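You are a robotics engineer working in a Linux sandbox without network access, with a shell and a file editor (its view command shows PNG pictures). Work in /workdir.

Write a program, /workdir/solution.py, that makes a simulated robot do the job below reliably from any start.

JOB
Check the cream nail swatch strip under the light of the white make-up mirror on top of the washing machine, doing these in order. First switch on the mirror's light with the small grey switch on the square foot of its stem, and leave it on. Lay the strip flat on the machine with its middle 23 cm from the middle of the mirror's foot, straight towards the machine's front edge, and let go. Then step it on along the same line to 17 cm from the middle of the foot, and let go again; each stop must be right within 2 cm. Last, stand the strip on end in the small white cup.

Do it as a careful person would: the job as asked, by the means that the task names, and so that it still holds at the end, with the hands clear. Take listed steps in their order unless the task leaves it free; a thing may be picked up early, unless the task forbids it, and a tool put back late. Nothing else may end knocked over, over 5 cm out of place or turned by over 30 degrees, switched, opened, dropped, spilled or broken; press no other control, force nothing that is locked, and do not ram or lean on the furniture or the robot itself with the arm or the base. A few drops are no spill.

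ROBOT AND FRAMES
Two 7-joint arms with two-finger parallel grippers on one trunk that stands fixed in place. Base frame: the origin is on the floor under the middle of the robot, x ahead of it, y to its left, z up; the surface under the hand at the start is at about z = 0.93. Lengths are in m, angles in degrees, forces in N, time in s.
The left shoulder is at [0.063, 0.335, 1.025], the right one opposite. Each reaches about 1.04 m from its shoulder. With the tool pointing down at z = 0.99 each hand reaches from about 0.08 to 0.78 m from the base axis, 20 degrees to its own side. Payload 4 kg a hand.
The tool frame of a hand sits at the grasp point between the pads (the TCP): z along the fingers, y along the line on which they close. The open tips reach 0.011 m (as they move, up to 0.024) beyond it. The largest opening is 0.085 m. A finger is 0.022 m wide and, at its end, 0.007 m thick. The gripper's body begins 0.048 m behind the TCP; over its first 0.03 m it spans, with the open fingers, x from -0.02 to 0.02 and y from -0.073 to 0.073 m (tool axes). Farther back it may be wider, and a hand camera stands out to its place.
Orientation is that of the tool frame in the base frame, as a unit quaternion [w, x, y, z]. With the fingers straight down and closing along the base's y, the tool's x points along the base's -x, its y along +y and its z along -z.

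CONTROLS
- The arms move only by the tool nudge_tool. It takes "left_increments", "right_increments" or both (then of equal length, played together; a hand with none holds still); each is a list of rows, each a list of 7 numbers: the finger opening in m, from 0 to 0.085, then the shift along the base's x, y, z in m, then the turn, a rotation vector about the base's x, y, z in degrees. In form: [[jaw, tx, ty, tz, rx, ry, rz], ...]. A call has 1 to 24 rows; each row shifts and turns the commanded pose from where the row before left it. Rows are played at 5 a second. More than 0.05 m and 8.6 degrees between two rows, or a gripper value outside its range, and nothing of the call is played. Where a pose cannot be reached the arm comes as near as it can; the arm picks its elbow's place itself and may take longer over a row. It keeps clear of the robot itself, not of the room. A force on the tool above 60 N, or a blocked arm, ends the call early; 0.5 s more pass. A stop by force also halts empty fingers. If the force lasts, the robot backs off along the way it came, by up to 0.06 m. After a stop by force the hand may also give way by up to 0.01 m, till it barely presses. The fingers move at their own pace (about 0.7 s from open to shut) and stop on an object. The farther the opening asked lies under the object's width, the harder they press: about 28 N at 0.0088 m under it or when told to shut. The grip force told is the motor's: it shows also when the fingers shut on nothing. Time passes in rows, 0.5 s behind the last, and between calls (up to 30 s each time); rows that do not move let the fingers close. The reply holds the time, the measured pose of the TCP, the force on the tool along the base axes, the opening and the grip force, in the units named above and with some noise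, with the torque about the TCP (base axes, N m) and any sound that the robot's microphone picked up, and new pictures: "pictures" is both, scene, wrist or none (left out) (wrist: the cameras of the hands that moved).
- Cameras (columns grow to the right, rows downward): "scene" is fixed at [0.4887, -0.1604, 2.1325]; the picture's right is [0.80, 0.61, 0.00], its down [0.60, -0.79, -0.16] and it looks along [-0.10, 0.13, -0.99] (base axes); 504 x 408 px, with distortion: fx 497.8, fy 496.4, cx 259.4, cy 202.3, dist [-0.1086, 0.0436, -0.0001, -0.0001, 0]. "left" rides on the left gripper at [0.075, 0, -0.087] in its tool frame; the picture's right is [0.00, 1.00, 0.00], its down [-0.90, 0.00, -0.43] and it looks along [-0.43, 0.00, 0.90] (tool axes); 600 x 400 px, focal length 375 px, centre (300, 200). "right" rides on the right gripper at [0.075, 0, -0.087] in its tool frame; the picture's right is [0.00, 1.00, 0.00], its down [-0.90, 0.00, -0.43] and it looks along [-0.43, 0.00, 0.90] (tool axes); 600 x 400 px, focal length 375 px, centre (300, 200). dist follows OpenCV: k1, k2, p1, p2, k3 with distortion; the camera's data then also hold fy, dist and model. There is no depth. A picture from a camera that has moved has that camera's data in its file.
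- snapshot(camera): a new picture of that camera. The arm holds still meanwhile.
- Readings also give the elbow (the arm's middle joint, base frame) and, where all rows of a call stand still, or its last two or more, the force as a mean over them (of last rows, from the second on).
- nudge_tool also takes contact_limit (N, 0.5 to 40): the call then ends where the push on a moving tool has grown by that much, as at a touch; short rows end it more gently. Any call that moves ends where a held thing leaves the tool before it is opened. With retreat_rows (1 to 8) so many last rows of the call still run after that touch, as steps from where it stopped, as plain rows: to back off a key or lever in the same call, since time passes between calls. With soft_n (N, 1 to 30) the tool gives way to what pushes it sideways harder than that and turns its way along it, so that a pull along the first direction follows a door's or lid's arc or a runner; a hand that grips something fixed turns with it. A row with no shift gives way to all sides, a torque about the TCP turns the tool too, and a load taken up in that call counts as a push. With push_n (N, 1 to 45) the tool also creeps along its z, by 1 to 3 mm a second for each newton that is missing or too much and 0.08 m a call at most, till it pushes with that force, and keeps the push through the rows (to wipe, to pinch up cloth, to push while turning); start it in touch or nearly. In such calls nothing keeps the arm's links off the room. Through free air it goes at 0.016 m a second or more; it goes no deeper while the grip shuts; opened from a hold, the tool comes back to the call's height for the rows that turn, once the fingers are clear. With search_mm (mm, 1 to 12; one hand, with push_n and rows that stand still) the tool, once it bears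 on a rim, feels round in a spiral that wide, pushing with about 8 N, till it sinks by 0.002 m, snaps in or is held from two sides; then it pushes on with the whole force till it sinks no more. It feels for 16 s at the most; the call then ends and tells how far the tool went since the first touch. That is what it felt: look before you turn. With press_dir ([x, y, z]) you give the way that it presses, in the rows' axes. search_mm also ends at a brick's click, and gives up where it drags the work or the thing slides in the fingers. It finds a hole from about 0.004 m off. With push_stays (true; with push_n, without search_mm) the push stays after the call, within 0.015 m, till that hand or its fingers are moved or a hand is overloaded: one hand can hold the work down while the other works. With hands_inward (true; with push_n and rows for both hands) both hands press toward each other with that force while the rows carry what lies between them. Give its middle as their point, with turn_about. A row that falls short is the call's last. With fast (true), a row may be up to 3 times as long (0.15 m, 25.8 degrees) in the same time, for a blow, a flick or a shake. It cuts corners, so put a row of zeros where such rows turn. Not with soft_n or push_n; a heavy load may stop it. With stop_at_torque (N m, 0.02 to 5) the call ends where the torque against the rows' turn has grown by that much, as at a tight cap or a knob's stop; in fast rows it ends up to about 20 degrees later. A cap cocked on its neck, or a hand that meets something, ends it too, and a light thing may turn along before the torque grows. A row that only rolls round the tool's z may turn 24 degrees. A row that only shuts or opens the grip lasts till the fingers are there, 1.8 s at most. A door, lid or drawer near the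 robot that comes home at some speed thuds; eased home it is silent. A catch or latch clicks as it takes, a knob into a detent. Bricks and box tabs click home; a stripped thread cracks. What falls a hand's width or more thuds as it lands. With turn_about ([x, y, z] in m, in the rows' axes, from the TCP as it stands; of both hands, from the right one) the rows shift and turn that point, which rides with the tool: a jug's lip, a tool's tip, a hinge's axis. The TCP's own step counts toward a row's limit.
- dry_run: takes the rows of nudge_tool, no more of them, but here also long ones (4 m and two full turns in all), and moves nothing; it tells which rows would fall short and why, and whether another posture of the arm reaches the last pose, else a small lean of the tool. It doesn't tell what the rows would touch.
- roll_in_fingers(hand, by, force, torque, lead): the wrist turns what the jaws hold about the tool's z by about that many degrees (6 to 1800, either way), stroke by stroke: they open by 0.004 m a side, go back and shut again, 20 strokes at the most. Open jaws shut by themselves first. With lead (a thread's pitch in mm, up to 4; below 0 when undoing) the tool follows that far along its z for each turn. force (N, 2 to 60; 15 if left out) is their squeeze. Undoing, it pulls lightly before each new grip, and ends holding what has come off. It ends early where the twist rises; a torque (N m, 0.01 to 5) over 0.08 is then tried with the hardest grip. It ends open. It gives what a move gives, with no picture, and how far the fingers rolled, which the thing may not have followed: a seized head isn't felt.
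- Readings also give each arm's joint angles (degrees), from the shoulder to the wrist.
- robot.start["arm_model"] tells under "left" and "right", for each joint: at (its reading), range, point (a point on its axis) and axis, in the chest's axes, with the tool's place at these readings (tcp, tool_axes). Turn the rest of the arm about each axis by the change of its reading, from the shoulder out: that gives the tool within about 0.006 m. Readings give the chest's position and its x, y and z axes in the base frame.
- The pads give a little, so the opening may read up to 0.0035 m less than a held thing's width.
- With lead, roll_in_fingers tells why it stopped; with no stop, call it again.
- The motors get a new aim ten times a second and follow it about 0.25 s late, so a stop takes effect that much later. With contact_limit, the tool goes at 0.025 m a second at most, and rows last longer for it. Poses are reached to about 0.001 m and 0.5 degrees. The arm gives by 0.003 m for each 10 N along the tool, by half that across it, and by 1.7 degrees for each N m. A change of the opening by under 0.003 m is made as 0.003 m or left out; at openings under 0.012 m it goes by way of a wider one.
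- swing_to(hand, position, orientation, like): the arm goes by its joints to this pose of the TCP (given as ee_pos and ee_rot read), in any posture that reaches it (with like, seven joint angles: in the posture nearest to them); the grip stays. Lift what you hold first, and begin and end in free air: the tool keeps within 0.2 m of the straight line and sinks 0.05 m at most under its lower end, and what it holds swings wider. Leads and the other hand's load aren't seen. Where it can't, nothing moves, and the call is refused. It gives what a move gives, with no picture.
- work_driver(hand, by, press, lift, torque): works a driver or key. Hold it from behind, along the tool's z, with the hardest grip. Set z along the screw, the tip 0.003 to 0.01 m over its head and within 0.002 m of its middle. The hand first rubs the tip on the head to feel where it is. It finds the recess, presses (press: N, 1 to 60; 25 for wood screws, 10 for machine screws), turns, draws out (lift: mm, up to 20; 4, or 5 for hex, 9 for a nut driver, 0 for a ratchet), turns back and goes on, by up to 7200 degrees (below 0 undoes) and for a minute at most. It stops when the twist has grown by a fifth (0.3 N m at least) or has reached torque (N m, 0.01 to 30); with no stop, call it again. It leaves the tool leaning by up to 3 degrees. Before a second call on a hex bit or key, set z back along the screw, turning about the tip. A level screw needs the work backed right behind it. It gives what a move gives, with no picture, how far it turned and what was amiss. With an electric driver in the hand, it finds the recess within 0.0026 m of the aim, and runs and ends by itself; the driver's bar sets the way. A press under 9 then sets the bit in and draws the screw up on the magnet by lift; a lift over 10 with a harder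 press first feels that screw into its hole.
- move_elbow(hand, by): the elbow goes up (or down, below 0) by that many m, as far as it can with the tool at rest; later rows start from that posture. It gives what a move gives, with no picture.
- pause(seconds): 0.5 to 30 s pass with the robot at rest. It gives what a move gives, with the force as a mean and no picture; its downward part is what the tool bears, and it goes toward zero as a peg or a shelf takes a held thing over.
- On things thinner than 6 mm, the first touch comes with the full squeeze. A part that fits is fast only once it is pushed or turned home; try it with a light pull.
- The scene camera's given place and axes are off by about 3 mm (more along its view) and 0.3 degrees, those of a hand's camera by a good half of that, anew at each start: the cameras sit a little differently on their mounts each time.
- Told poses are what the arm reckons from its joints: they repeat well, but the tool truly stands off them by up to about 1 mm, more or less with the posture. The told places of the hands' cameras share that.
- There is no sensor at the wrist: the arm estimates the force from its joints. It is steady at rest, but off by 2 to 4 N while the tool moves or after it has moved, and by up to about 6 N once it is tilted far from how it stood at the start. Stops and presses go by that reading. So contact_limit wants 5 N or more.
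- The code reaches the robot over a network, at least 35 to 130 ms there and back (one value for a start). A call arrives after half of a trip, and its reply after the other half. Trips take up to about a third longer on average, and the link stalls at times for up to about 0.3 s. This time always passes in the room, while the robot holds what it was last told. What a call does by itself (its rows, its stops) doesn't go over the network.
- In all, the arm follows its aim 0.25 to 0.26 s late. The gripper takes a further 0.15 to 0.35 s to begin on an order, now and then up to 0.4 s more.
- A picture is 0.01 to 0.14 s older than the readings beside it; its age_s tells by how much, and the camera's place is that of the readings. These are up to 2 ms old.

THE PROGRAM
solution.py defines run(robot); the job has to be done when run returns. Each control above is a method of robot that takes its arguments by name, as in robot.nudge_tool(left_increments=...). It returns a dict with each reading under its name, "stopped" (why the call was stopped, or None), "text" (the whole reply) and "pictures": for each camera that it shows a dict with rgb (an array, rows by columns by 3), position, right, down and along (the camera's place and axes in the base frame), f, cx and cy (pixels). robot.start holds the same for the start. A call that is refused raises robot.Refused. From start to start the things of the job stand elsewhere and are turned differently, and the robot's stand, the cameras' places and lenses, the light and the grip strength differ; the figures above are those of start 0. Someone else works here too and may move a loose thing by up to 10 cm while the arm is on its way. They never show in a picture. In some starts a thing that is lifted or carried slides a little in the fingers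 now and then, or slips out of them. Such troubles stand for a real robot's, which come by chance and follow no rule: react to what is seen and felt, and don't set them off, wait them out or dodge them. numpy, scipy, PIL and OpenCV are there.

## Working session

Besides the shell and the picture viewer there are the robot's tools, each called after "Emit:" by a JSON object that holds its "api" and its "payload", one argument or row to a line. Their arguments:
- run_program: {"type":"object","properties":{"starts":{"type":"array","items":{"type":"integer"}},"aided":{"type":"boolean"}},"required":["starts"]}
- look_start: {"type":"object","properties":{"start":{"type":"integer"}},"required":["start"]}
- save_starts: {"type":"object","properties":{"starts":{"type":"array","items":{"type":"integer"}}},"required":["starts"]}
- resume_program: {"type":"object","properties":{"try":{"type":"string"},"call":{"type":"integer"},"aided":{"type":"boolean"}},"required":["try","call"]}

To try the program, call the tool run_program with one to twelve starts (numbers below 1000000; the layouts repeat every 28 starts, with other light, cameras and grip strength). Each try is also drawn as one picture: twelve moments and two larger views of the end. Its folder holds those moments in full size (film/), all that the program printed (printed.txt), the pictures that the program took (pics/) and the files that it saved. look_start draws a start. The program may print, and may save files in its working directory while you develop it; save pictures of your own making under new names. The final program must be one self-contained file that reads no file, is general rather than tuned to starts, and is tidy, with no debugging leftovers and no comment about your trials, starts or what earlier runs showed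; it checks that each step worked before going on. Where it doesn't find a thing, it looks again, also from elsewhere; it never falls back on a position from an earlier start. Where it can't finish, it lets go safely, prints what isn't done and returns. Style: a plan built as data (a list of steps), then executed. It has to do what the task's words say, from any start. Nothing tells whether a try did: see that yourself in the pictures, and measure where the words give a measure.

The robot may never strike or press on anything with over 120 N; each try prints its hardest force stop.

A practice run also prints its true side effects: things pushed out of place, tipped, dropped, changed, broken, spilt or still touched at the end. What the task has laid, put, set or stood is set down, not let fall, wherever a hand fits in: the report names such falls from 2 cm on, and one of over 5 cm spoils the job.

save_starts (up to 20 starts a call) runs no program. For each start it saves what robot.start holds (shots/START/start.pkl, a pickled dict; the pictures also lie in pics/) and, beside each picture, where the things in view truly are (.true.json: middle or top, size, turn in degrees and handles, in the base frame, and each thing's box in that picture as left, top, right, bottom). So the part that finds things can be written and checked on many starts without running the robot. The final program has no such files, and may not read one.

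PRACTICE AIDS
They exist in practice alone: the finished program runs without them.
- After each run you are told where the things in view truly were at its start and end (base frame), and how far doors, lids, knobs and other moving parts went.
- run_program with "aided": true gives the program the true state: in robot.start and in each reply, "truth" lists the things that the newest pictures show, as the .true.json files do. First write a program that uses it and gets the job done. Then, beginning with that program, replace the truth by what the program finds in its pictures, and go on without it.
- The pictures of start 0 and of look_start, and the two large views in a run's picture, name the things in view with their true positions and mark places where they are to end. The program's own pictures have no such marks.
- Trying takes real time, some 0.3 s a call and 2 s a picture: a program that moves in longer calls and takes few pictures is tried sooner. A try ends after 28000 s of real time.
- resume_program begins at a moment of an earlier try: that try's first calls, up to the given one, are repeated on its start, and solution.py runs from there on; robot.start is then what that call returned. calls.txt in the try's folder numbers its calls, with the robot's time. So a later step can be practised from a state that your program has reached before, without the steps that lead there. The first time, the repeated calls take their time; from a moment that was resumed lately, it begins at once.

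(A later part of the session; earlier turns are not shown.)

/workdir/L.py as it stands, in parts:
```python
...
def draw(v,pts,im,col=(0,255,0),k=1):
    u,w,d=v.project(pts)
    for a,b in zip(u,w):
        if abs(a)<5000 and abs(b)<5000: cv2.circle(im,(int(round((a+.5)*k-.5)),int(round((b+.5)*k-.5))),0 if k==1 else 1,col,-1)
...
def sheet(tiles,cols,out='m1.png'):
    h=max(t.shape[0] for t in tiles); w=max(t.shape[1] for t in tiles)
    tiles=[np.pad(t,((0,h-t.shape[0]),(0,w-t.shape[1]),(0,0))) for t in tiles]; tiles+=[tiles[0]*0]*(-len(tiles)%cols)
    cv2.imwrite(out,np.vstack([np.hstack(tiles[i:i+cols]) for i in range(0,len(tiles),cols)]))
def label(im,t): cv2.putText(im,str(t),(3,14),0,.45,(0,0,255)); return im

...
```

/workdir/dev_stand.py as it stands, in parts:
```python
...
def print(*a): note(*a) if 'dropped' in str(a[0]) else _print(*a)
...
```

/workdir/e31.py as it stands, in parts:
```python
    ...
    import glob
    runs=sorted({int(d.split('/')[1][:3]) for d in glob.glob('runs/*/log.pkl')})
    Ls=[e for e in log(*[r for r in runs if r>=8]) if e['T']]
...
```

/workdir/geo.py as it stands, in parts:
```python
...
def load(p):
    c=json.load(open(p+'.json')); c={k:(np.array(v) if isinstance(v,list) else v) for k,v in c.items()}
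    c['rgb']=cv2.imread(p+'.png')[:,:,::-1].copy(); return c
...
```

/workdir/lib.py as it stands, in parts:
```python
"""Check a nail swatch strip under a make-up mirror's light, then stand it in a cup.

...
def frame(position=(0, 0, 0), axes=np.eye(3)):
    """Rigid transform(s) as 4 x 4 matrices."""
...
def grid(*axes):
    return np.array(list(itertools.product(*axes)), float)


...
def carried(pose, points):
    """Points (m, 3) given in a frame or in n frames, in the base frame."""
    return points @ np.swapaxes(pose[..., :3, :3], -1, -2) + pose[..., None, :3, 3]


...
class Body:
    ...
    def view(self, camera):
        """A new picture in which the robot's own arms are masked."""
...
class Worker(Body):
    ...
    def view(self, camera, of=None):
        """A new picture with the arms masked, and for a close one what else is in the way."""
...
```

```bash
cd /workdir; python brief.py 36 14015 14016 | cut -c1-2500; echo; grep -n "" runs/036_start14015/dev.txt | awk -F: '$1>60' | cut -d: -f2- | grep -v "has_left" | sed -n 1,130p | cut -c1-230
```

```text
== runs/036_start14015
3:Cright,1.0472,0.8727 5:mirror 0.3 e[-0. 6.] glow -0.41 9:low 0.0217 13:mirror -0.5 e[0.6 6.9] glow 0.15 DONE
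 14:Cleft,0.,0.2618,0.,0. 14:Cleft,0.,0.7854,0.,0.,0. 18:strip 0.2 e[-1.1 0.2] 31:strip -0.2 e[-1.1 -0.2] DONE
 33:Cleft,0.,0.8378,-0.039,0.,-0.6981,-3.1416,-0.06 33:Cleft,0.,0.8378,-0.039,0.,-0.6981,-3.1416,-0.06 35:strip -0.1 e[-1.7 0.1] 42:Cleft,-0.6981,-3.1416,-0.06 45:cup 0.0 e[ 0.2 -1.6] 47:STOP stopped in row 19 (left hand): the held thing left the tool; the commanded pose is now the 51:K WHILE TRYING TO STAND THE STRIP ON END IN THE CUP: DROPPED 56:CNone 56:CNone 56:Cright,0.5236,0.7854,-0.033 56:Cright,0.5236,0.7854,-0.033 58:strip 142.5 e[-1.3 2.6] 68:strip 142.7 e[-0.3 2.6] 68:Cleft,0.,0.7854,-0.02,0. 68:Cright,0.,0.6981,-0.039,0.,1.0472,3.1416,0.06 68:Cleft,0.,0.7854,-0.02,0.,0. 68:Cleft,0.,0.7854,-0.02,0.,0. 72:strip 142.9 e[-0.4 1.1] 85:strip 179.5 e[-0.6 0.4] 85:Cright,0.,0.8378,-0.039,0.,0.,-3.1416,-0.06 89:strip 179.5 e[0.4 2.1] 96:Cright,0.3491,-3.1416,-0.06 99:cup 0.0 e[-4.  0.2] 124:incup False 124:THE STRIP ON END IN THE CUP: THE STRIP ISN'T SEEN IN THE CUP 128:LEFT('cup' 142: TRYING TO STAND THE STRIP ON END IN THE CUP: NOT FOUND: CUP 159: TRYING TO STAND THE STRIP ON END IN THE CUP: NOT FOUND: CUP 168:CNone 168:Cleft,0.,0.2618,0.02,0. 168:Cleft,0.,0.5236,-0.039,0.,0.6981,3.1416,-0.06 168:Cleft,0.,0.2618,0.,0.,0. 168:Cleft,0.,0.2618,0.,0.,0. 172:strip -29.8 e[1.7 0.6] 185:strip 1.5 e[0.3 0.7] 185:Cright,0.,0.8378,-0.039,0.,0.6981,-3.1416,-0.06 189:strip 1.8 e[-0.1 2.7] 196:LEFT('cup' 196:Cright,0.3491,-3.1416,-0.06 199:STRIP ON END IN THE CUP: THE CUP ISN'T WHERE IT WAS EXPECTED 200:STOP stopped in row 5 (right hand): the held thing left the tool; the commanded pose is now the 223: TRYING TO STAND THE STRIP ON END IN THE CUP: NOT FOUND: CUP 240: TRYING TO STAND THE STRIP ON END IN THE CUP: NOT FOUND: CUP 257: TRYING TO STAND THE STRIP ON END IN THE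 CUP: NOT FOUND: CUP 266:CNone 266:Cleft,0.,0.2618,0.02,0. 266:Cleft,0.,0.5236,-0.039,0.,0.6981,3.1416,-0.06 266:Cleft,0.,0.5236,0.035,0.,0. 266:Cleft,0.,0.5236,0.035,0.,0. 270:strip 15.6 e[1.1 0.1] 277:STOP stopped in row 5 (left hand): the held thing left the tool; the commanded pose is now the  277:NG LEFT THE TOOL; THE COMMANDED POSE IS NOW THE MEASURED ONE 281:LEFT('cup' 295: TRYING TO STAND THE STRIP ON END IN THE CUP: NOT FOUND: CUP 312: TRYING TO STAND THE STRIP ON END IN THE CUP: NOT FOUND: CUP 329: TRYING TO STAND THE STRIP ON END IN THE CUP: NOT FOUND: CUP 331:NOT DONE: STAND THE STRIP ON END IN THE CUP
== runs/036_start14016
3:Cright,1.0472,0.8727 5:mirror 0.6 e[-0.4 4.9] glow -0.20 9:low 0.023 13:mirror -0.0 e[-0.1 5.9] glow 0.00 DONE
 14:Cright,0.,0.2618,0.,0. 14:Cleft,0.,0.7854,0.,0.,0. 19:strip 0.0 e[-1.2 1.9] 22:LEFT('strip' 24:LEFT('strip' 24:Cleft,0.,0.7854,0.,0.,0. 27:strip 1.4 e[-1.7 1.6] 40:strip 0.4 e[-0.8 1.7] DONE
 42:Cleft,0.,0.8378,-0.039,0.,-0.6981,-3.1416,-0.06 42:Cleft,0.,0.8378,-0.039,0.,-0.6981,-3.1416,-0.06 44:strip 0.6 e[-1.1 1.5] 51:Cleft,-0.6981,-3.1416,-0.06 54:cup 0.0 e[-1.8 -2.1] 60:K WHILE TRYING TO STAND THE STRIP ON END IN THE CUP: DROPPED 70:CNone 70:Cright,0.,0.,0.,0. 70:Cleft,0.,0.8378,-0.039,0.,-0.6981,-3.1416,-0.06 70:Cright,0.,0.2618,0.,0.,0. 70:Cright,0.,0.2618,0.,0.,0. 72:RIP ON END IN THE CUP: THE STRIP ISN'T WHERE IT WAS EXPECTED 82:Cleft,0.,0.5236,-0.039,0.,-0.6981,-3.1416,-0.06 82:Cleft,0.,0.5236,-0.039,0.,-0.6981,-3.1416,-0.06 86:RIP ON END IN THE CUP: THE STRIP ISN'T WHERE IT WAS EXPECTED 122:incup False 123:Cleft,0.,0.5236,-0.039,0.,-0.6981,-3.1416,-0.06 126:RIP ON END IN THE CUP: THE STRIP ISN'T WHERE IT WAS EXPECTED 135:Cleft,0.,0.8378,-0.039,0.,0.3491,3.1416,0.06 140:RIP ON END IN THE CUP: THE STRIP ISN'T WHERE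 IT WAS EXPECTED 149:CNone 149:ND THE STRIP ON END IN THE CUP: THERE IS NO WAY TO THE STRIP 157:Cleft,-3.1416,0.5236,-0.039,0.,-0.6981,-3.1416,-0.06 162:RIP ON END IN THE CUP: THE STRIP ISN'T WHERE IT WAS EXPECTED 171:CNone 171:ND THE STRIP ON END IN THE CUP: THERE IS NO WAY TO THE STRIP 175:CNone 175:ND THE STRIP ON END IN THE CUP: THERE IS NO WAY TO THE STRIP 181:Cleft,0.,0.5236,-0.039,0.,-1.0472,-3.1416,-0.06 186:RIP ON END IN THE CUP: THE STRIP ISN'T WHERE IT WAS EXPECTED 191:CNone 191:ND THE STRIP ON END IN THE CUP: THERE IS NO WAY TO THE STRIP 197:CNone 197:ND THE STRIP ON END IN THE CUP: THERE IS NO WAY TO THE STRIP 199:NOT DONE: STAND THE STRIP ON END IN THE CUP

  -> look 0.5s ('machine [0.351 0.029] 0.0 | mirror [ 0.743 -0.075] -0.5 e[0.6 6.9] | pot [ 0.622 -0.218] 0.0 e[1.8 5.2] | cup [0.651 0.182] 0.0 e[-0.6  2.1] | strip [ 0.573 -0.079] -0.2 e[-1.1 -0.2]', set())
  -> choose 3.5s ('left', array([[ 0.    ,  0.8378, -0.039 ,  0.    , -0.6981, -3.1416, -0.06  ]]))
  -> choose 3.4s ('left', array([[ 0.    ,  0.8378, -0.039 ,  0.    , -0.6981, -3.1416, -0.06  ]]))
  34 t81.0 nudge l [0.4672, -0.0782, 1.0471] q[47, 27, -29, 95, 69, 64, -106] w0.0851 F[3.0, 0.4, -1.0]  
  35 snap left {'mirror': [0.742, -0.082], 'strip': [0.574, -0.079, 0.937], 'cup': [0.652, 0.18, 0.968], 'pot': [0.62, -0.223, 0.939]} (90.0, 0)
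  -> inspect 0.2s strip [ 0.572 -0.079] -0.1 e[-1.7  0.1]
  36 t83.1 nudge l [0.4669, -0.0782, 1.0474] q[47, 27, -29, 95, 68, 64, -105] w0.0465 F[2.7, 0.3, -1.1]  
  37 t87.1 nudge l [0.5223, -0.0786, 0.9863] q[43, 34, -26, 95, 76, 57, -110] w0.0465 F[1.2, 1.3, -0.2]  
  38 snap left {'mirror': [0.742, -0.082], 'strip': [0.574, -0.079, 0.937], 'cup': [0.652, 0.18, 0.968], 'pot': [0.62, -0.223, 0.939]} (90.0, 0)
  39 t90.1 nudge l [0.5223, -0.0787, 0.9564] q[44, 37, -25, 97, 80, 56, -115] w0.0465 F[1.8, 0.9, -1.0]  
  -> lower 0.0s 0.0
  40 t91.4 nudge l [0.5222, -0.0785, 0.9572] q[44, 37, -25, 97, 80, 56, -115] w0.03 F[1.7, 0.6, -1.4]  
  41 t92.8 nudge l [0.5226, -0.0785, 0.9874] q[43, 34, -26, 95, 76, 57, -110] w0.03 F[1.5, 1.5, -2.1]  
  42 snap scene {'mirror': [0.742, -0.082], 'strip': [0.575, -0.079, 0.967], 'cup': [0.652, 0.18, 0.968], 'pot': [0.62, -0.223, 0.939]} (89.0, 0)
  -> look 0.3s ('machine [0.351 0.029] 0.0 | mirror [ 0.743 -0.075] -0.5 e[0.6 6.9] | pot [ 0.622 -0.218] 0.0 e[1.8 5.2] | cup [0.651 0.182] 0.0 e[-0.6  2.1] | strip [ 0.572 -0.079] -0.1 e[-2.7  0.1]', {'strip'})
  -> choose 0.6s ('left', array([[-0.6981, -3.1416, -0.06  ]]))
  43 t97.5 nudge l [0.5446, 0.048, 1.0544] q[17, 12, -24, 110, 52, 22, -150] w0.03 F[1.7, 0.3, -3.1]  
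  44 t101.2 nudge l [0.5673, 0.1745, 1.1211] q[-36, 11, -47, 99, -21, 39, -135] w0.03 F[1.1, -0.1, -4.3]  
  45 snap left {'mirror': [0.742, -0.082], 'strip': [0.583, 0.162, 1.07], 'cup': [0.652, 0.18, 0.968], 'pot': [0.62, -0.223, 0.939]} (-130.0, 90)
  -> inspect 0.1s cup [0.652 0.178] 0.0 e[ 0.2 -1.6]
  46 t102.1 nudge l [0.5686, 0.175, 1.1191] q[-38, 13, -48, 98, -23, 41, -130] w0.03 F[1.1, 0.1, -2.7]  
  47 t106.2 nudge l [0.5689, 0.1746, 1.0443] q[-37, 19, -50, 108, -22, 27, -126] w0.0 F[1.3, 1.0, -1.1]  stopped in row 19 (left hand): the held thing left the tool; the commanded pose is now the measured one
  48 t107.9 nudge l [0.5688, 0.1744, 1.0439] q[-37, 19, -50, 108, -22, 27, -126] w0.0465 F[1.1, 0.9, -1.2]  
  49 t110.3 nudge l [0.5687, 0.1752, 1.1245] q[-38, 12, -48, 97, -23, 42, -130] w0.0465 F[0.5, 0.3, -4.1]  
  50 t111.8 nudge l [0.5688, 0.175, 1.1243] q[-38, 12, -48, 97, -23, 42, -130] w0.0 F[0.6, 0.3, -4.0]  
  51 snap scene {'mirror': [0.742, -0.082], 'strip': [0.622, 0.132, 0.937], 'cup': [0.652, 0.18, 0.968], 'pot': [0.62, -0.223, 0.939]} (-127.0, 0)
DROP 0 0 0
Setback while trying to stand the strip on end in the cup: dropped
  52 t115.9 nudge l [0.4464, 0.3007, 1.1383] q[-55, -10, -38, 103, -27, 65, -38] w0.0 F[2.3, 0.3, -2.1]  
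  53 t119.6 nudge l [0.3312, 0.4189, 1.1506] q[-47, -14, -14, 100, -13, 82, 44] w0.0 F[1.7, 0.4, -0.3]  
  54 t123.1 swing l [0.3318, 0.4195, 1.1524] q[13, -17, 27, 101, 2, 80, 24] w0.0 F[0.7, 0.1, -0.3]  
  55 t125.0 nudge l [0.332, 0.4194, 1.1523] q[13, -17, 27, 101, 2, 80, 24] w0.0851 F[0.7, 1.0, 0.0]  
  56 snap scene {'mirror': [0.742, -0.082], 'strip': [0.622, 0.132, 0.937], 'cup': [0.652, 0.18, 0.968], 'pot': [0.62, -0.223, 0.939]} (-127.0, 0)
  -> look 1.7s ('machine [0.351 0.029] 0.0 | mirror [ 0.743 -0.075] -0.5 e[0.6 6.9] | pot [ 0.622 -0.218] 0.0 e[1.8 5.2] | cup [0.652 0.178] 0.0 e[ 0.2 -1.6] | strip [0.623 0.134] 142.1 e[0.7 1.8]', set())
  -> choose 0.6s None
  -> choose 1.5s None
  -> choose 2.7s ('right', array([[ 0.5236,  0.7854, -0.033 ]]))
  -> choose 2.7s ('right', array([[ 0.5236,  0.7854, -0.033 ]]))
  57 t138.9 nudge r [0.5942, 0.0815, 1.0618] q[40, 24, -1, 90, 22, 23, -28] w0.0851 F[-1.6, -2.3, -0.1]  
  58 snap right {'mirror': [0.742, -0.082], 'strip': [0.622, 0.132, 0.937], 'cup': [0.652, 0.18, 0.968], 'pot': [0.62, -0.223, 0.939]} (-127.0, 0)
  -> inspect 0.5s strip [0.621 0.135] 142.5 e[-1.3  2.6]
  59 t142.0 nudge r [0.5936, 0.0821, 1.0622] q[40, 24, -1, 90, 22, 23, -28] w0.0 F[-1.9, -2.3, 1.1]  
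  60 t145.8 nudge r [0.638, 0.1099, 0.9985] q[41, 34, 1, 85, 23, 17, -30] w0.0 F[-1.6, -2.4, 0.1]  
  61 snap right {'mirror': [0.742, -0.082], 'strip': [0.622, 0.132, 0.937], 'cup': [0.652, 0.18, 0.968], 'pot': [0.62, -0.223, 0.939]} (-127.0, 0)
  62 t148.8 nudge r [0.6378, 0.1099, 0.968] q[43, 36, 4, 88, 24, 12, -32] w0.0 F[-0.7, -2.7, 3.1]  
  -> lower 0.0s 0.0
  63 t152.1 nudge r [0.6167, 0.0794, 0.9673] q[44, 32, 7, 97, 24, 6, -32] w0.0 F[1.1, 0.2, 10.8]  
  64 t153.3 nudge r [0.6146, 0.0723, 0.9898] q[40, 30, 2, 94, 23, 14, -29] w0.0 F[-0.6, -1.3, -0.1]  
  65 t154.2 nudge r [0.6157, 0.0777, 0.9997] q[40, 30, 2, 93, 23, 14, -30] w0.0 F[-1.5, -2.7, -1.0]  
  66 t156.0 nudge r [0.5698, 0.051, 1.063] q[40, 19, -1, 97, 22, 21, -28] w0.0 F[-1.1, -2.5, -0.8]  
  67 t157.9 nudge r [0.57, 0.0511, 1.0627] q[40, 19, -1, 97, 22, 21, -28] w0.0851 F[-1.0, -2.4, -1.0]  
  68 snap right {'mirror': [0.742, -0.082], 'strip': [0.599, 0.099, 0.937], 'cup': [0.652, 0.18, 0.968], 'pot': [0.62, -0.223, 0.939]} (-127.0, 0)
  -> inspect 0.5s strip [0.599 0.102] 142.7 e[-0.3  2.6]
  -> choose 1.4s ('left', array([[ 0.    ,  0.7854, -0.02  ,  0.    ]]))
  -> choose 4.2s ('right', array([[ 0.    ,  0.6981, -0.039 ,  0.    ,  1.0472,  3.1416,  0.06  ]]))
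  -> choose 5.4s ('left', array([[ 0.    ,  0.7854, -0.02  ,  0.    ,  0.    ]]))
  -> choose 5.4s ('left', array([[ 0.    ,  0.7854, -0.02  ,  0.    ,  0.    ]]))
  69 t178.6 nudge r [0.3306, -0.4179, 1.1528] q[12, -17, 26, 101, 2, 80, 24] w0.0851 F[-1.5, -1.2, 0.5]  
  70 t179.3 swing r [0.3316, -0.4195, 1.1519] q[14, -17, 27, 101, 3, 80, 24] w0.0851 F[-0.2, -1.1, 0.7]  
  71 t182.4 nudge l [0.5336, 0.1516, 1.0499] q[28, 5, 22, 119, -58, 27, 76] w0.0851 F[0.8, 2.2, -2.7]  
  72 snap left {'mirror': [0.742, -0.082], 'strip': [0.599, 0.099, 0.937], 'cup': [0.652, 0.18, 0.968], 'pot': [0.62, -0.223, 0.939]} (-127.0, 0)
  -> inspect 0.5s strip [0.599 0.1  ] 142.9 e[-0.4  1.1]
  73 t184.6 nudge l [0.5335, 0.1518, 1.0502] q[28, 5, 22, 119, -58, 27, 76] w0.0465 F[0.8, 2.0, -3.0]  
  74 t188.6 nudge l [0.575, 0.1181, 0.9865] q[21, 17, 10, 118, -82, 20, 98] w0.0465 F[1.0, 0.7, -2.0]  
  75 snap left {'mirror': [0.742, -0.082], 'strip': [0.599, 0.099, 0.937], 'cup': [0.652, 0.18, 0.968], 'pot': [0.62, -0.223, 0.939]} (-127.0, 0)
  76 t191.9 nudge l [0.5755, 0.1183, 0.9571] q[20, 21, 9, 120, -98, 20, 115] w0.0465 F[0.5, 0.7, -1.7]  
  -> lower 0.0s 0.0
  77 t193.4 nudge l [0.5755, 0.1183, 0.9573] q[20, 21, 9, 120, -98, 20, 115] w0.03 F[0.2, 0.6, -1.5]  
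  78 t194.8 nudge l [0.5754, 0.1182, 0.9875] q[20, 17, 9, 117, -82, 20, 98] w0.03 F[0.2, 0.5, -4.0]  
  79 t196.9 nudge l [0.5114, 0.0289, 0.987] q[72, 22, 27, 112, -124, -28, 84] w0.03 F[1.4, 0.4, -0.9]  
  80 t199.6 nudge l [0.5112, 0.029, 0.9573] q[74, 25, 29, 115, -118, -24, 76] w0.03 F[2.1, 0.0, 4.6]  
  -> lower 0.0s 0.0
  81 t201.0 nudge l [0.5113, 0.0292, 0.9554] q[74, 26, 30, 115, -118, -24, 75] w0.0459 F[1.0, 0.4, -0.3]  
  82 t202.1 nudge l [0.5118, 0.0293, 0.9878] q[71, 22, 25, 112, -123, -29, 83] w0.0459 F[1.5, 1.3, -1.8]  
  83 t203.8 nudge l [0.4584, 0.0291, 1.0508] q[78, 12, 22, 111, -129, -43, 89] w0.0459 F[2.4, 0.0, -1.9]  
  84 t205.4 nudge l [0.4584, 0.0291, 1.0508] q[78, 12, 22, 111, -129, -43, 89] w0.0848 F[2.4, 0.1, -1.7]  
  85 snap left {'mirror': [0.742, -0.082], 'strip': [0.542, 0.029, 0.937], 'cup': [0.652, 0.18, 0.968], 'pot': [0.62, -0.223, 0.939]} (-91.0, 0)
  -> inspect 0.5s strip [0.541 0.029] 179.5 e[-0.6  0.4]
  -> choose 4.0s ('right', array([[ 0.    ,  0.8378, -0.039 ,  0.    ,  0.    , -3.1416, -0.06  ]]))
  86 t214.3 nudge l [0.3327, 0.4203, 1.1528] q[82, -43, 41, 101, -143, -98, 154] w0.0848 F[1.9, -1.2, -0.1]  
  87 t227.0 swing l [0.3321, 0.4189, 1.1525] q[15, -17, 28, 101, 3, 80, 24] w0.0848 F[2.6, -0.5, -1.2]  
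  88 t230.7 nudge r [0.4357, 0.0307, 1.0454] q[38, 23, -41, 104, 71, 68, -112] w0.0851 F[-0.9, -2.3, -0.3]  
  89 snap right {'mirror': [0.742, -0.082], 'strip': [0.542, 0.029, 0.937], 'cup': [0.652, 0.18, 0.968], 'pot': [0.62, -0.223, 0.939]} (-91.0, 0)
  -> inspect 0.5s strip [0.542 0.031] 179.5 e[0.4 2.1]
  90 t232.8 nudge r [0.4352, 0.0301, 1.0456] q[37, 23, -41, 105, 71, 67, -112] w0.0465 F[-0.7, -1.8, 0.4]  
  91 t236.6 nudge r [0.4923, 0.031, 0.9854] q[36, 31, -36, 106, 81, 61, -118] w0.0465 F[-1.2, -1.8, 0.9]  
  92 snap right {'mirror': [0.742, -0.082], 'strip': [0.542, 0.029, 0.937], 'cup': [0.652, 0.18, 0.968], 'pot': [0.62, -0.223, 0.939]} (-91.0, 0)
  93 t239.9 nudge r [0.4922, 0.0312, 0.9557] q[37, 34, -35, 108, 85, 60, -123] w0.0465 F[-0.5, -1.3, 0.4]  
  -> lower 0.0s 0.0
  94 t241.4 nudge r [0.4921, 0.0311, 0.9557] q[37, 34, -35, 108, 85, 60, -123] w0.03 F[-0.5, -1.3, 0.3]  
  95 t242.8 nudge r [0.4925, 0.0319, 0.9861] q[35, 31, -37, 105, 81, 61, -117] w0.03 F[-1.3, -2.1, -0.3]  
  96 snap scene {'mirror': [0.742, -0.082], 'strip': [0.543, 0.03, 0.968], 'cup': [0.652, 0.18, 0.968], 'pot': [0.62, -0.223, 0.939]} (-91.0, 0)
  -> look 0.4s ('machine [0.351 0.029] 0.0 | mirror [ 0.743 -0.075] -0.5 e[0.6 6.9] | pot [ 0.622 -0.218] 0.0 e[1.8 5.2] | cup [0.652 0.178] 0.0 e[ 0.2 -1.6] | strip [0.542 0.031] 179.5 e[-0.6  1.1]', {'strip'})
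  -> choose 0.6s ('right', array([[ 0.3491, -3.1416, -0.06  ]]))
  97 t247.5 nudge r [0.5535, 0.0664, 1.0531] q[22, 32, -48, 90, 75, 58, 1] w0.0305 F[-1.3, -1.7, -0.1]  
  98 t251.1 nudge r [0.6148, 0.1004, 1.1207] q[14, 41, -64, 69, 72, 66, 120] w0.03 F[-1.4, -2.5, 0.1]  
  99 snap right {'mirror': [0.742, -0.082], 'strip': [0.649, 0.11, 1.073], 'cup': [0.652, 0.18, 0.968], 'pot': [0.62, -0.223, 0.939]} (107.0, 110)
  -> inspect 0.1s cup [0.648 0.18 ] 0.0 e[-4.   0.2]
  100 t254.7 nudge r [0.6294, 0.1725, 1.1207] q[28, 48, -60, 52, 74, 71, 125] w0.03 F[-1.4, -3.3, 0.0]  
  101 snap right {'mirror': [0.742, -0.082], 'strip': [0.664, 0.182, 1.073], 'cup': [0.652, 0.18, 0.968], 'pot': [0.62, -0.223, 0.939]} (107.0, 110)
  102 t258.4 nudge r [0.6295, 0.1727, 1.0776] q[26, 50, -59, 59, 77, 67, 119] w0.03 F[-0.9, -1.4, 0.8]  
  103 t261.7 nudge r [0.6288, 0.1725, 1.0372] q[25, 51, -57, 64, 79, 62, 114] w0.03 F[-1.0, -2.1, 0.5]  
  -> lower 0.0s 0.0
  104 t263.2 nudge r [0.6289, 0.1725, 1.0372] q[25, 51, -57, 64, 79, 62, 114] w0.0459 F[-0.9, -2.1, 0.7]  
  105 t265.4 nudge r [0.5812, 0.1558, 1.1351] q[25, 42, -62, 62, 72, 71, 119] w0.0459 F[-1.0, -2.9, 0.0]  
  106 t268.8 nudge r [0.4554, -0.082, 1.1453] q[-20, 9, -70, 91, 27, 63, 50] w0.0459 F[1.0, -0.2, 0.0]  
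  107 t272.3 nudge r [0.3292, -0.4203, 1.1548] q[-55, -14, -18, 99, -15, 83, 47] w0.0459 F[0.6, -0.1, 0.2]  
  108 t273.0 nudge r [0.3321, -0.4186, 1.1515] q[-55, -14, -19, 100, -15, 82, 47] w0.0459 F[-1.4, -0.6, 0.8]  
  109 t276.8 swing r [0.3322, -0.4196, 1.1525] q[14, -17, 27, 101, 2, 80, 24] w0.0459 F[-1.4, -1.1, 1.0]  
  110 snap scene {'mirror': [0.742, -0.082], 'strip': [0.704, 0.222, 0.945], 'cup': [0.633, 0.172, 0.958], 'pot': [0.62, -0.223, 0.939]} (64.0, 90)
  111 t279.1 nudge r [0.3591, -0.1995, 1.2201] q[16, -10, -13, 86, 7, 86, -28] w0.0459 F[-0.7, -1.8, 0.3]  
  112 snap right {'mirror': [0.742, -0.082], 'strip': [0.704, 0.222, 0.945], 'cup': [0.633, 0.172, 0.958], 'pot': [0.62, -0.223, 0.939]} (64.0, 90)
  113 t280.5 nudge r [0.3596, -0.2401, 1.2202] q[16, -28, -12, 110, 16, 59, -32] w0.0459 F[-0.5, -1.2, 0.3]  
  114 snap right {'mirror': [0.742, -0.082], 'strip': [0.704, 0.222, 0.945], 'cup': [0.633, 0.172, 0.958], 'pot': [0.62, -0.223, 0.939]} (64.0, 90)
  115 t282.0 nudge r [0.3591, -0.2002, 1.2206] q[23, -36, -8, 124, 18, 36, -27] w0.0459 F[-0.6, -3.2, 1.0]  
  116 snap right {'mirror': [0.742, -0.082], 'strip': [0.704, 0.222, 0.945], 'cup': [0.633, 0.172, 0.958], 'pot': [0.62, -0.223, 0.939]} (64.0, 90)
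  117 t284.0 nudge r [0.3316, -0.419, 1.1527] q[40, -23, 40, 101, 13, 82, 10] w0.0459 F[0.1, -0.1, -0.3]  
  118 t285.9 swing r [0.3312, -0.4194, 1.1525] q[14, -17, 27, 101, 3, 80, 23] w0.0459 F[-1.4, -0.1, 0.7]  
  119 t288.0 nudge l [0.3599, 0.1998, 1.2197] q[17, -10, -12, 86, 8, 86, -29] w0.0848 F[1.3, 1.1, -0.1]  
  120 snap left {'mirror': [0.742, -0.082], 'strip': [0.704, 0.222, 0.945], 'cup': [0.633, 0.172, 0.958], 'pot': [0.62, -0.223, 0.939]} (64.0, 90)
  121 t289.5 nudge l [0.3598, 0.2396, 1.2194] q[15, -28, -13, 110, 16, 59, -32] w0.0848 F[1.5, -0.2, -1.9]  
  122 snap left {'mirror': [0.742, -0.082], 'strip': [0.704, 0.222, 0.945], 'cup': [0.633, 0.172, 0.958], 'pot': [0.62, -0.223, 0.939]} (64.0, 90)
  123 t290.9 nudge l [0.359, 0.2008, 1.2198] q[23, -36, -8, 124, 18, 35, -26] w0.0848 F[1.2, 2.8, -1.7]  
  124 snap left {'mirror': [0.742, -0.082], 'strip': [0.704, 0.222, 0.945], 'cup': [0.633, 0.172, 0.958], 'pot': [0.62, -0.223, 0.939]} (64.0, 90)
  -> sees_strip_in_cup 0.6s False
Setback while trying to stand the strip on end in the cup: the strip isn't seen in the cup
  125 t293.0 nudge l [0.3317, 0.4196, 1.1527] q[40, -23, 40, 101, 13, 82, 10] w0.0848 F[1.0, -0.8, -0.2]  
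  126 t294.9 swing l [0.3319, 0.4197, 1.1523] q[14, -17, 28, 101, 3, 80, 24] w0.0848 F[1.0, 0.3, -1.2]  
  127 t296.4 nudge r [0.3315, -0.4193, 1.1525] q[14, -17, 27, 101, 3, 80, 23] w0.0848 F[-0.2, -0.9, 0.2]  
  128 snap scene {'mirror': [0.742, -0.082], 'strip': [0.704, 0.222, 0.945], 'cup': [0.633, 0.172, 0.958], 'pot': [0.62, -0.223, 0.939]} (64.0, 90)
```

View /workdir/runs/036_start14015/film.png

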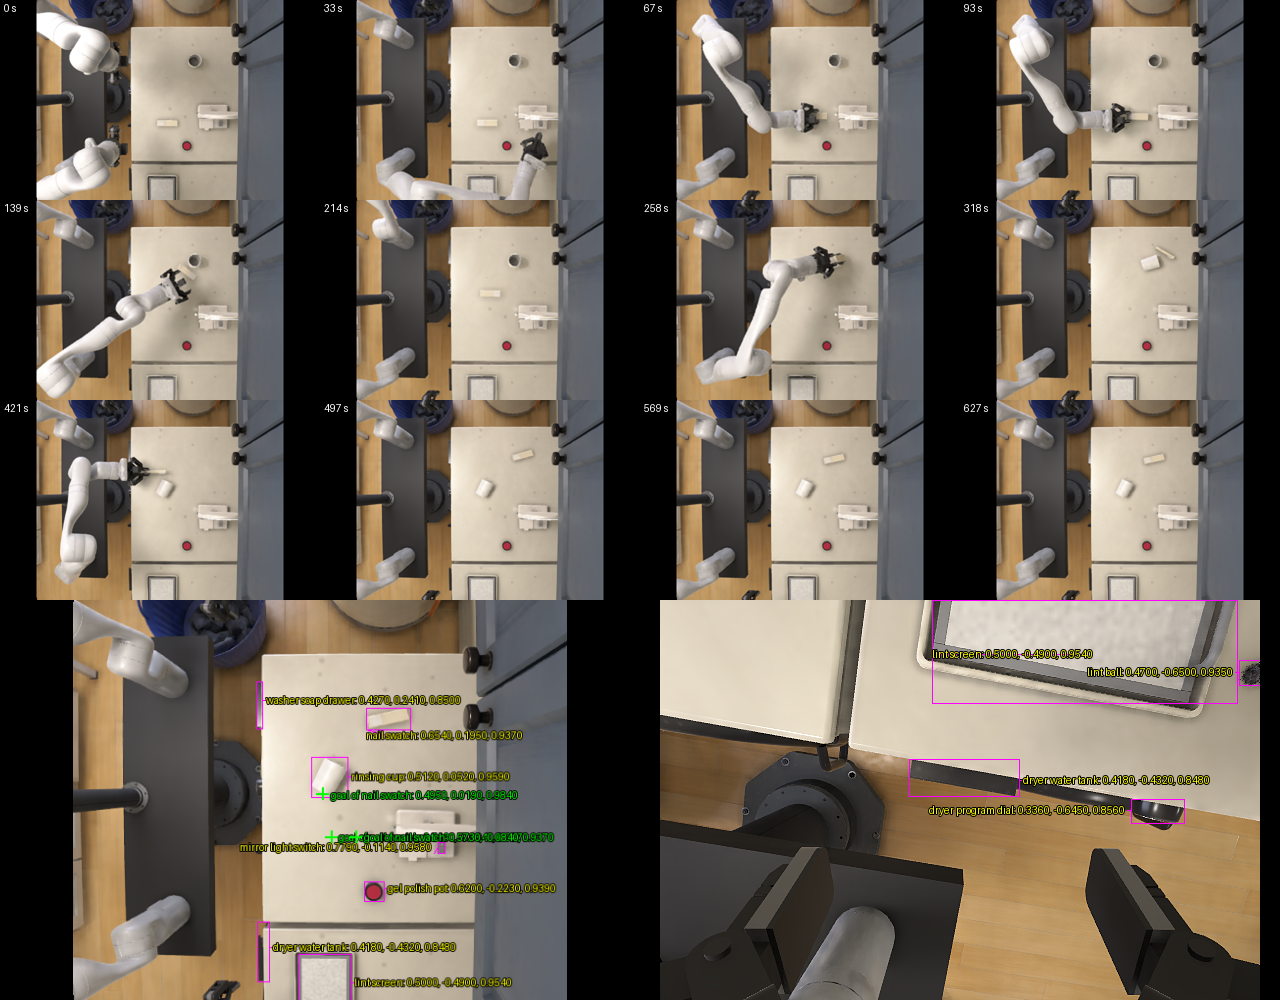

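```bash
cd /workdir; export OMP_NUM_THREADS=1; cat > h1.py <<'EOF'
"""collect all hand pictures taken with the strip held"""
import pickle,glob,numpy as np
from lib import *
out=[]
for f in sorted(glob.glob('runs/*/log.pkl')):
    try: E=pickle.load(open(f,'rb'))
    except Exception as x: print(f,x); continue
    for e in E:
        if e.get('held') is not None and e['camera']!='scene':
            e['id']=f"{f[5:8]}/{f.split('start')[1].split('/')[0]}:{e['n']}"
            pickle.dump(e,open('held/'+e['id'].replace('/','_').replace(':','_')+'.pkl','wb')); out.append((e['id'],'nail swatch' in e['T']))
print(len(out),sum(b for a,b in out))
EOF
mkdir -p held; python h1.py; df -h /workdir | tail -1; python - <<'EOF'
import pickle
e=pickle.load(open('/workdir/held/036_14015_99.pkl','rb')); print(e['T']['nail swatch']); print(e['held'].round(3)); print(e['stack'])
EOF
```

```text
/dev/vda        252G  3.3G   78G   5% /Traceback (most recent call last):
  File "/workdir/h1.py", line 9, in <module>
    if e.get('held') is not None and e['camera']!='scene':
       ^^^^^
AttributeError: 'tuple' object has no attribute 'get'
Traceback (most recent call last):
  File "<stdin>", line 2, in <module>
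FileNotFoundError: [Errno 2] No such file or directory: '/workdir/held/036_14015_99.pkl'
```

```bash
cd /workdir; export OMP_NUM_THREADS=1; sed -i "s/if e.get('held') is not None/if isinstance(e,dict) and e.get('held') is not None/" h1.py; python h1.py; python - <<'EOF'
import pickle
e=pickle.load(open('/workdir/held/036_14015_99.pkl','rb')); print(e['T']['nail swatch']); print(e['held'].round(3)); print(e['stack'])
EOF
ls held | cut -c1-3 | uniq -c | tr '\n' ' '
```

```text
204 204
{'name': 'nail swatch', 'centre': [0.649, 0.11, 1.073], 'size': [0.03, 0.1, 0.014], 'yaw': 107.0, 'tilt': 110, 'foot_top_z': [1.024, 1.123]}
[[ 0.669  0.     0.743  0.014]
 [ 0.    -1.     0.     0.   ]
 [ 0.743  0.    -0.669  0.054]
 [ 0.     0.     0.     1.   ]]
['stand_in_cup', 'approach', 'survey', 'inspect', 'g', 'inspect', 'view', 'view']
     12 006      10 007       8 008      16 009      14 011      12 012       4 014       2 015       8 016       8 017       8 022       6 023       8 028      16 029       6 031      12 033      17 034      20 035      17 036 
```

```bash
cd /workdir; export OMP_NUM_THREADS=1; cat > h2.py <<'EOF'
import pickle,glob,numpy as np,cv2,L,sys
from lib import *
np.set_printoptions(precision=1,suppress=True,linewidth=200,floatmode='fixed',sign=' ')
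def tool(e):
    r=e['readings']; h=e['camera']; w,x,y,z=r[h+'_ee_rot']; return frame(r[h+'_ee_pos'],Rotation.from_quat([x,y,z,w]).as_matrix())
def load(): return [pickle.load(open(f,'rb')) for f in sorted(glob.glob('held/*.pkl'))]
def off(e):
    P=tool(e)@e['held']; s=e['T']['nail swatch']
    return 1000*(np.linalg.inv(P)@np.r_[s['centre'],1])[:3]-[0,0,7], s['tilt']-np.degrees(np.arccos(P[2,2]))
if __name__=='__main__':
  for e in load():
    d,t=off(e); s=e['T']['nail swatch']
    flag=np.abs(d).max()>2.5 or abs(t)>3
    if flag: print(e['id'],e['camera'],d,f'{t:.0f}',s['tilt'],e['readings'][e['camera']+'_gripper_width'],'inspect' in e['stack'])
EOF
python h2.py
```

```text
006/3:78 right [ 0.1 -0.1 -3.1] 2 2 0.03 False
006/3:82 right [ 5.6 -0.6 -2.7] 1 91 0.03 True
006/3:84 right [ 5.5 -0.8 -3.3] 1 91 0.03 False
008/21:107 right [ 2.0 -0.5 -3.3] 4 76 0.03 True
008/21:109 right [ 1.4 -0.3 -2.7] 4 94 0.03 False
009/30:97 left [ 3.9  0.5 -0.5] -0 82 0.0301 True
009/30:99 left [ 4.3  1.0  0.7] -0 90 0.0301 False
009/31:70 right [ 2.6  0.0 -2.1] 0 90 0.03 True
009/36:62 left [ 2.9  0.2 -2.0] 0 90 0.03 True
009/36:64 left [ 2.8  0.4 -1.8] 0 90 0.03 False
009/39:82 left [ 3.0 -0.4 -3.1] 4 94 0.0301 True
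009/39:84 left [ 2.1  0.0 -3.5] 4 94 0.0301 False
011/73:113 right [ 1.4 -1.6 -5.6] 4 94 0.03 True
011/73:115 right [ 1.4 -1.4 -4.5] 4 94 0.03 False
012/60:63 left [ 0.4 -0.1 -4.2] 5 95 0.03 True
012/60:65 left [-0.1  0.5 -4.1] 4 94 0.03 False
012/78:63 left [ 0.7  1.3 -3.5] 2 74 0.0299 True
012/78:65 left [ 0.5  1.5 -3.4] 2 92 0.0299 False
012/80:65 right [ 3.1  1.2 -0.2] 0 90 0.0299 True
012/80:68 right [ 3.2  1.2 -0.1] 1 91 0.0299 False
014/133:86 right [-0.1  0.4 -2.9] 5 95 0.0301 True
014/133:88 right [-0.2 -0.4 -2.8] 5 95 0.0301 False
016/12:213 right [ 3.0  0.5 -0.6] -0 90 0.014 True
016/12:215 right [ 2.5  0.5 -0.7] -0 90 0.014 False
016/1:164 right [ 2.0 -0.7 -0.5] 14 96 0.0304 True
016/3:208 right [ 1.5 -1.3 -2.6] 3 93 0.03 True
016/3:210 right [ 0.5 -0.8 -2.7] 3 93 0.03 False
017/25:167 left [ 3.2  0.1 -0.5] 0 90 0.03 True
017/25:169 left [ 3.1 -0.1 -0.1] -0 90 0.03 False
017/26:219 right [-3.4 -0.4  0.7] 0 90 0.014 True
017/4:148 left [ 2.6  2.1 -1.3] 1 91 0.0304 True
017/4:150 left [ 3.7  0.9 -0.7] 2 92 0.0304 False
022/2814:129 left [ 3.5  0.1 -2.9] 4 86 0.03 True
022/2814:159 left [ 3.1  0.2 -0.5] 0 90 0.03 True
022/2814:161 left [ 3.3  0.0 -1.3] 0 90 0.03 False
023/2814:63 left [ 5.0  1.0 -2.9] 4 94 0.03 True
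023/2814:65 left [ 5.2  0.5 -3.2] 4 94 0.03 False
028/125:89 right [ 4.0  1.1 -1.9] 1 91 0.03 True
028/125:91 right [ 4.0  0.7 -2.4] 1 91 0.03 False
028/8413:132 right [ 3.0 -0.5  0.1] 0 90 0.0299 False
028/8413:75 left [ 4.3  0.6 -7.0] 8 98 0.0299 True
028/8413:77 left [ 4.6  0.9 -6.9] 8 98 0.0299 False
029/10:110 right [-1.5  0.2 -0.8] 14 96 0.0299 True
029/14:99 right [ 4.3 -0.5 -1.5] 2 92 0.0301 False
029/2:126 right [ 3.5  0.8 -1.0] -0 90 0.0301 True
029/2:128 right [ 3.3  0.4 -0.5] -0 90 0.0301 False
029/4:148 left [ 3.3  0.5 -1.2] -0 72 0.0301 True
029/4:150 left [ 2.7  0.3 -0.7] -0 90 0.0301 False
029/6:111 left [ 3.0 -0.3 -1.0] 14 96 0.03 True
029/6:113 left [ 3.6 -0.7 -0.4] -2 88 0.03 False
029/8:124 right [ 1.3  1.4 -2.9] 14 96 0.03 True
029/8:126 right [ 0.1  1.0 -3.0] -2 88 0.03 False
033/14009:46 left [ 2.1 -0.1 -5.3] 6 96 0.0299 True
033/14010:46 left [ 2.1  0.4 -4.4] 3 93 0.03 True
033/14011:46 left [ 4.4 -0.6 -1.3] 1 91 0.03 True
033/14012:128 right [-1.6  0.8 -4.0] -0 90 0.0299 True
033/14012:130 right [-1.1  0.3 -4.3] 0 90 0.0299 False
033/14013:94 left [ 0.5  0.5 -5.9] -0 90 0.0301 True
033/14013:96 left [ 2.2 -0.4 -4.9] -2 88 0.0301 False
034/14010:54 left [ 3.7 -0.1 -2.9] -0 90 0.03 True
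034/14011:89 left [ 1.8  0.2 -2.6] 4 94 0.03 True
034/14014:134 left [ 0.2  0.3  3.2] 0 90 0.031 True
034/14014:136 left [-0.6 -0.6  3.2] -0 90 0.031 False
034/14016:45 left [ 0.5 -0.8 -3.4] 3 93 0.0299 True
034/14018:47 left [ 0.5 -0.4 -5.5] 8 80 0.0299 True
035/14010:115 left [ 3.7  0.4 -3.0] 3 93 0.03 True
035/14010:117 left [ 3.0  0.4 -3.0] 3 93 0.03 False
035/14010:75 right [-25.6  28.5  -0.3] -0 90 0.0122 True
035/14010:77 right [-25.9  29.1  -0.2] 0 90 0.0122 False
035/14013:161 right [ 3.7 -0.1 -0.5] -0 90 0.0119 True
035/14013:163 right [ 3.0  0.0 -0.4] -0 90 0.0119 False
035/14013:78 left [-0.3 -0.5 -0.4] 38 110 0.0301 True
035/14015:61 left [ 0.8  0.0 -2.6] 4 94 0.03 True
035/14017:124 right [ 2.0  1.5  4.9] -0 90 0.0299 True
035/14017:126 right [ 1.7  1.3  4.9] -0 90 0.0299 False
035/14019:46 left [ 2.8  0.2  0.7] -0 90 0.03 True
035/14024:118 right [ 0.5  0.4  3.6] 0 90 0.03 True
035/14024:120 right [ 0.5 -0.3  4.0] -0 90 0.03 False
035/14024:57 right [ 4.1  0.9 -0.6] -0 90 0.03 True
036/14011:45 left [ -0.6   1.7 -19.8] 24 114 0.0304 True
036/14012:106 left [ 0.8  0.0 -2.9] -2 88 0.0299 False
036/14012:46 left [-0.6 -0.6 -3.0] 3 93 0.0299 True
036/14015:101 right [ -1.9   2.8 -16.8] 20 110 0.03 False
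036/14015:99 right [ -1.8   2.5 -16.3] 20 110 0.03 True
036/14019:47 left [ 3.0  0.4 -1.1] 0 90 0.03 True
```

```bash
cd /workdir; export OMP_NUM_THREADS=1; cat > h3.py <<'EOF'
from h2 import *
E={e['id']:e for e in load()}; tiles=[]
def boxpts(P):
    c=grid((-.05,.05),(-.015,.015),(0,.014)); pts=[]
    for i in range(8):
        for j in range(i):
            if (c[i]!=c[j]).sum()==1: pts.append(np.linspace(c[i],c[j],12))
    return carried(P,np.vstack(pts))
for i in sys.argv[1:]:
    e=E[i]; v=L.view(e); im=L.bgr(v).copy(); L.draw(v,boxpts(tool(e)@e['held']),im); tiles.append(L.label(im,i+' '+str(round(off(e)[1]))))
L.sheet(tiles,3)
EOF
python h3.py 036/14015:99 036/14015:101 036/14011:45 036/14015:45 028/8413:75 028/8413:77 017/26:219 035/14010:75 029/6:111
```

```text
(no output)
```

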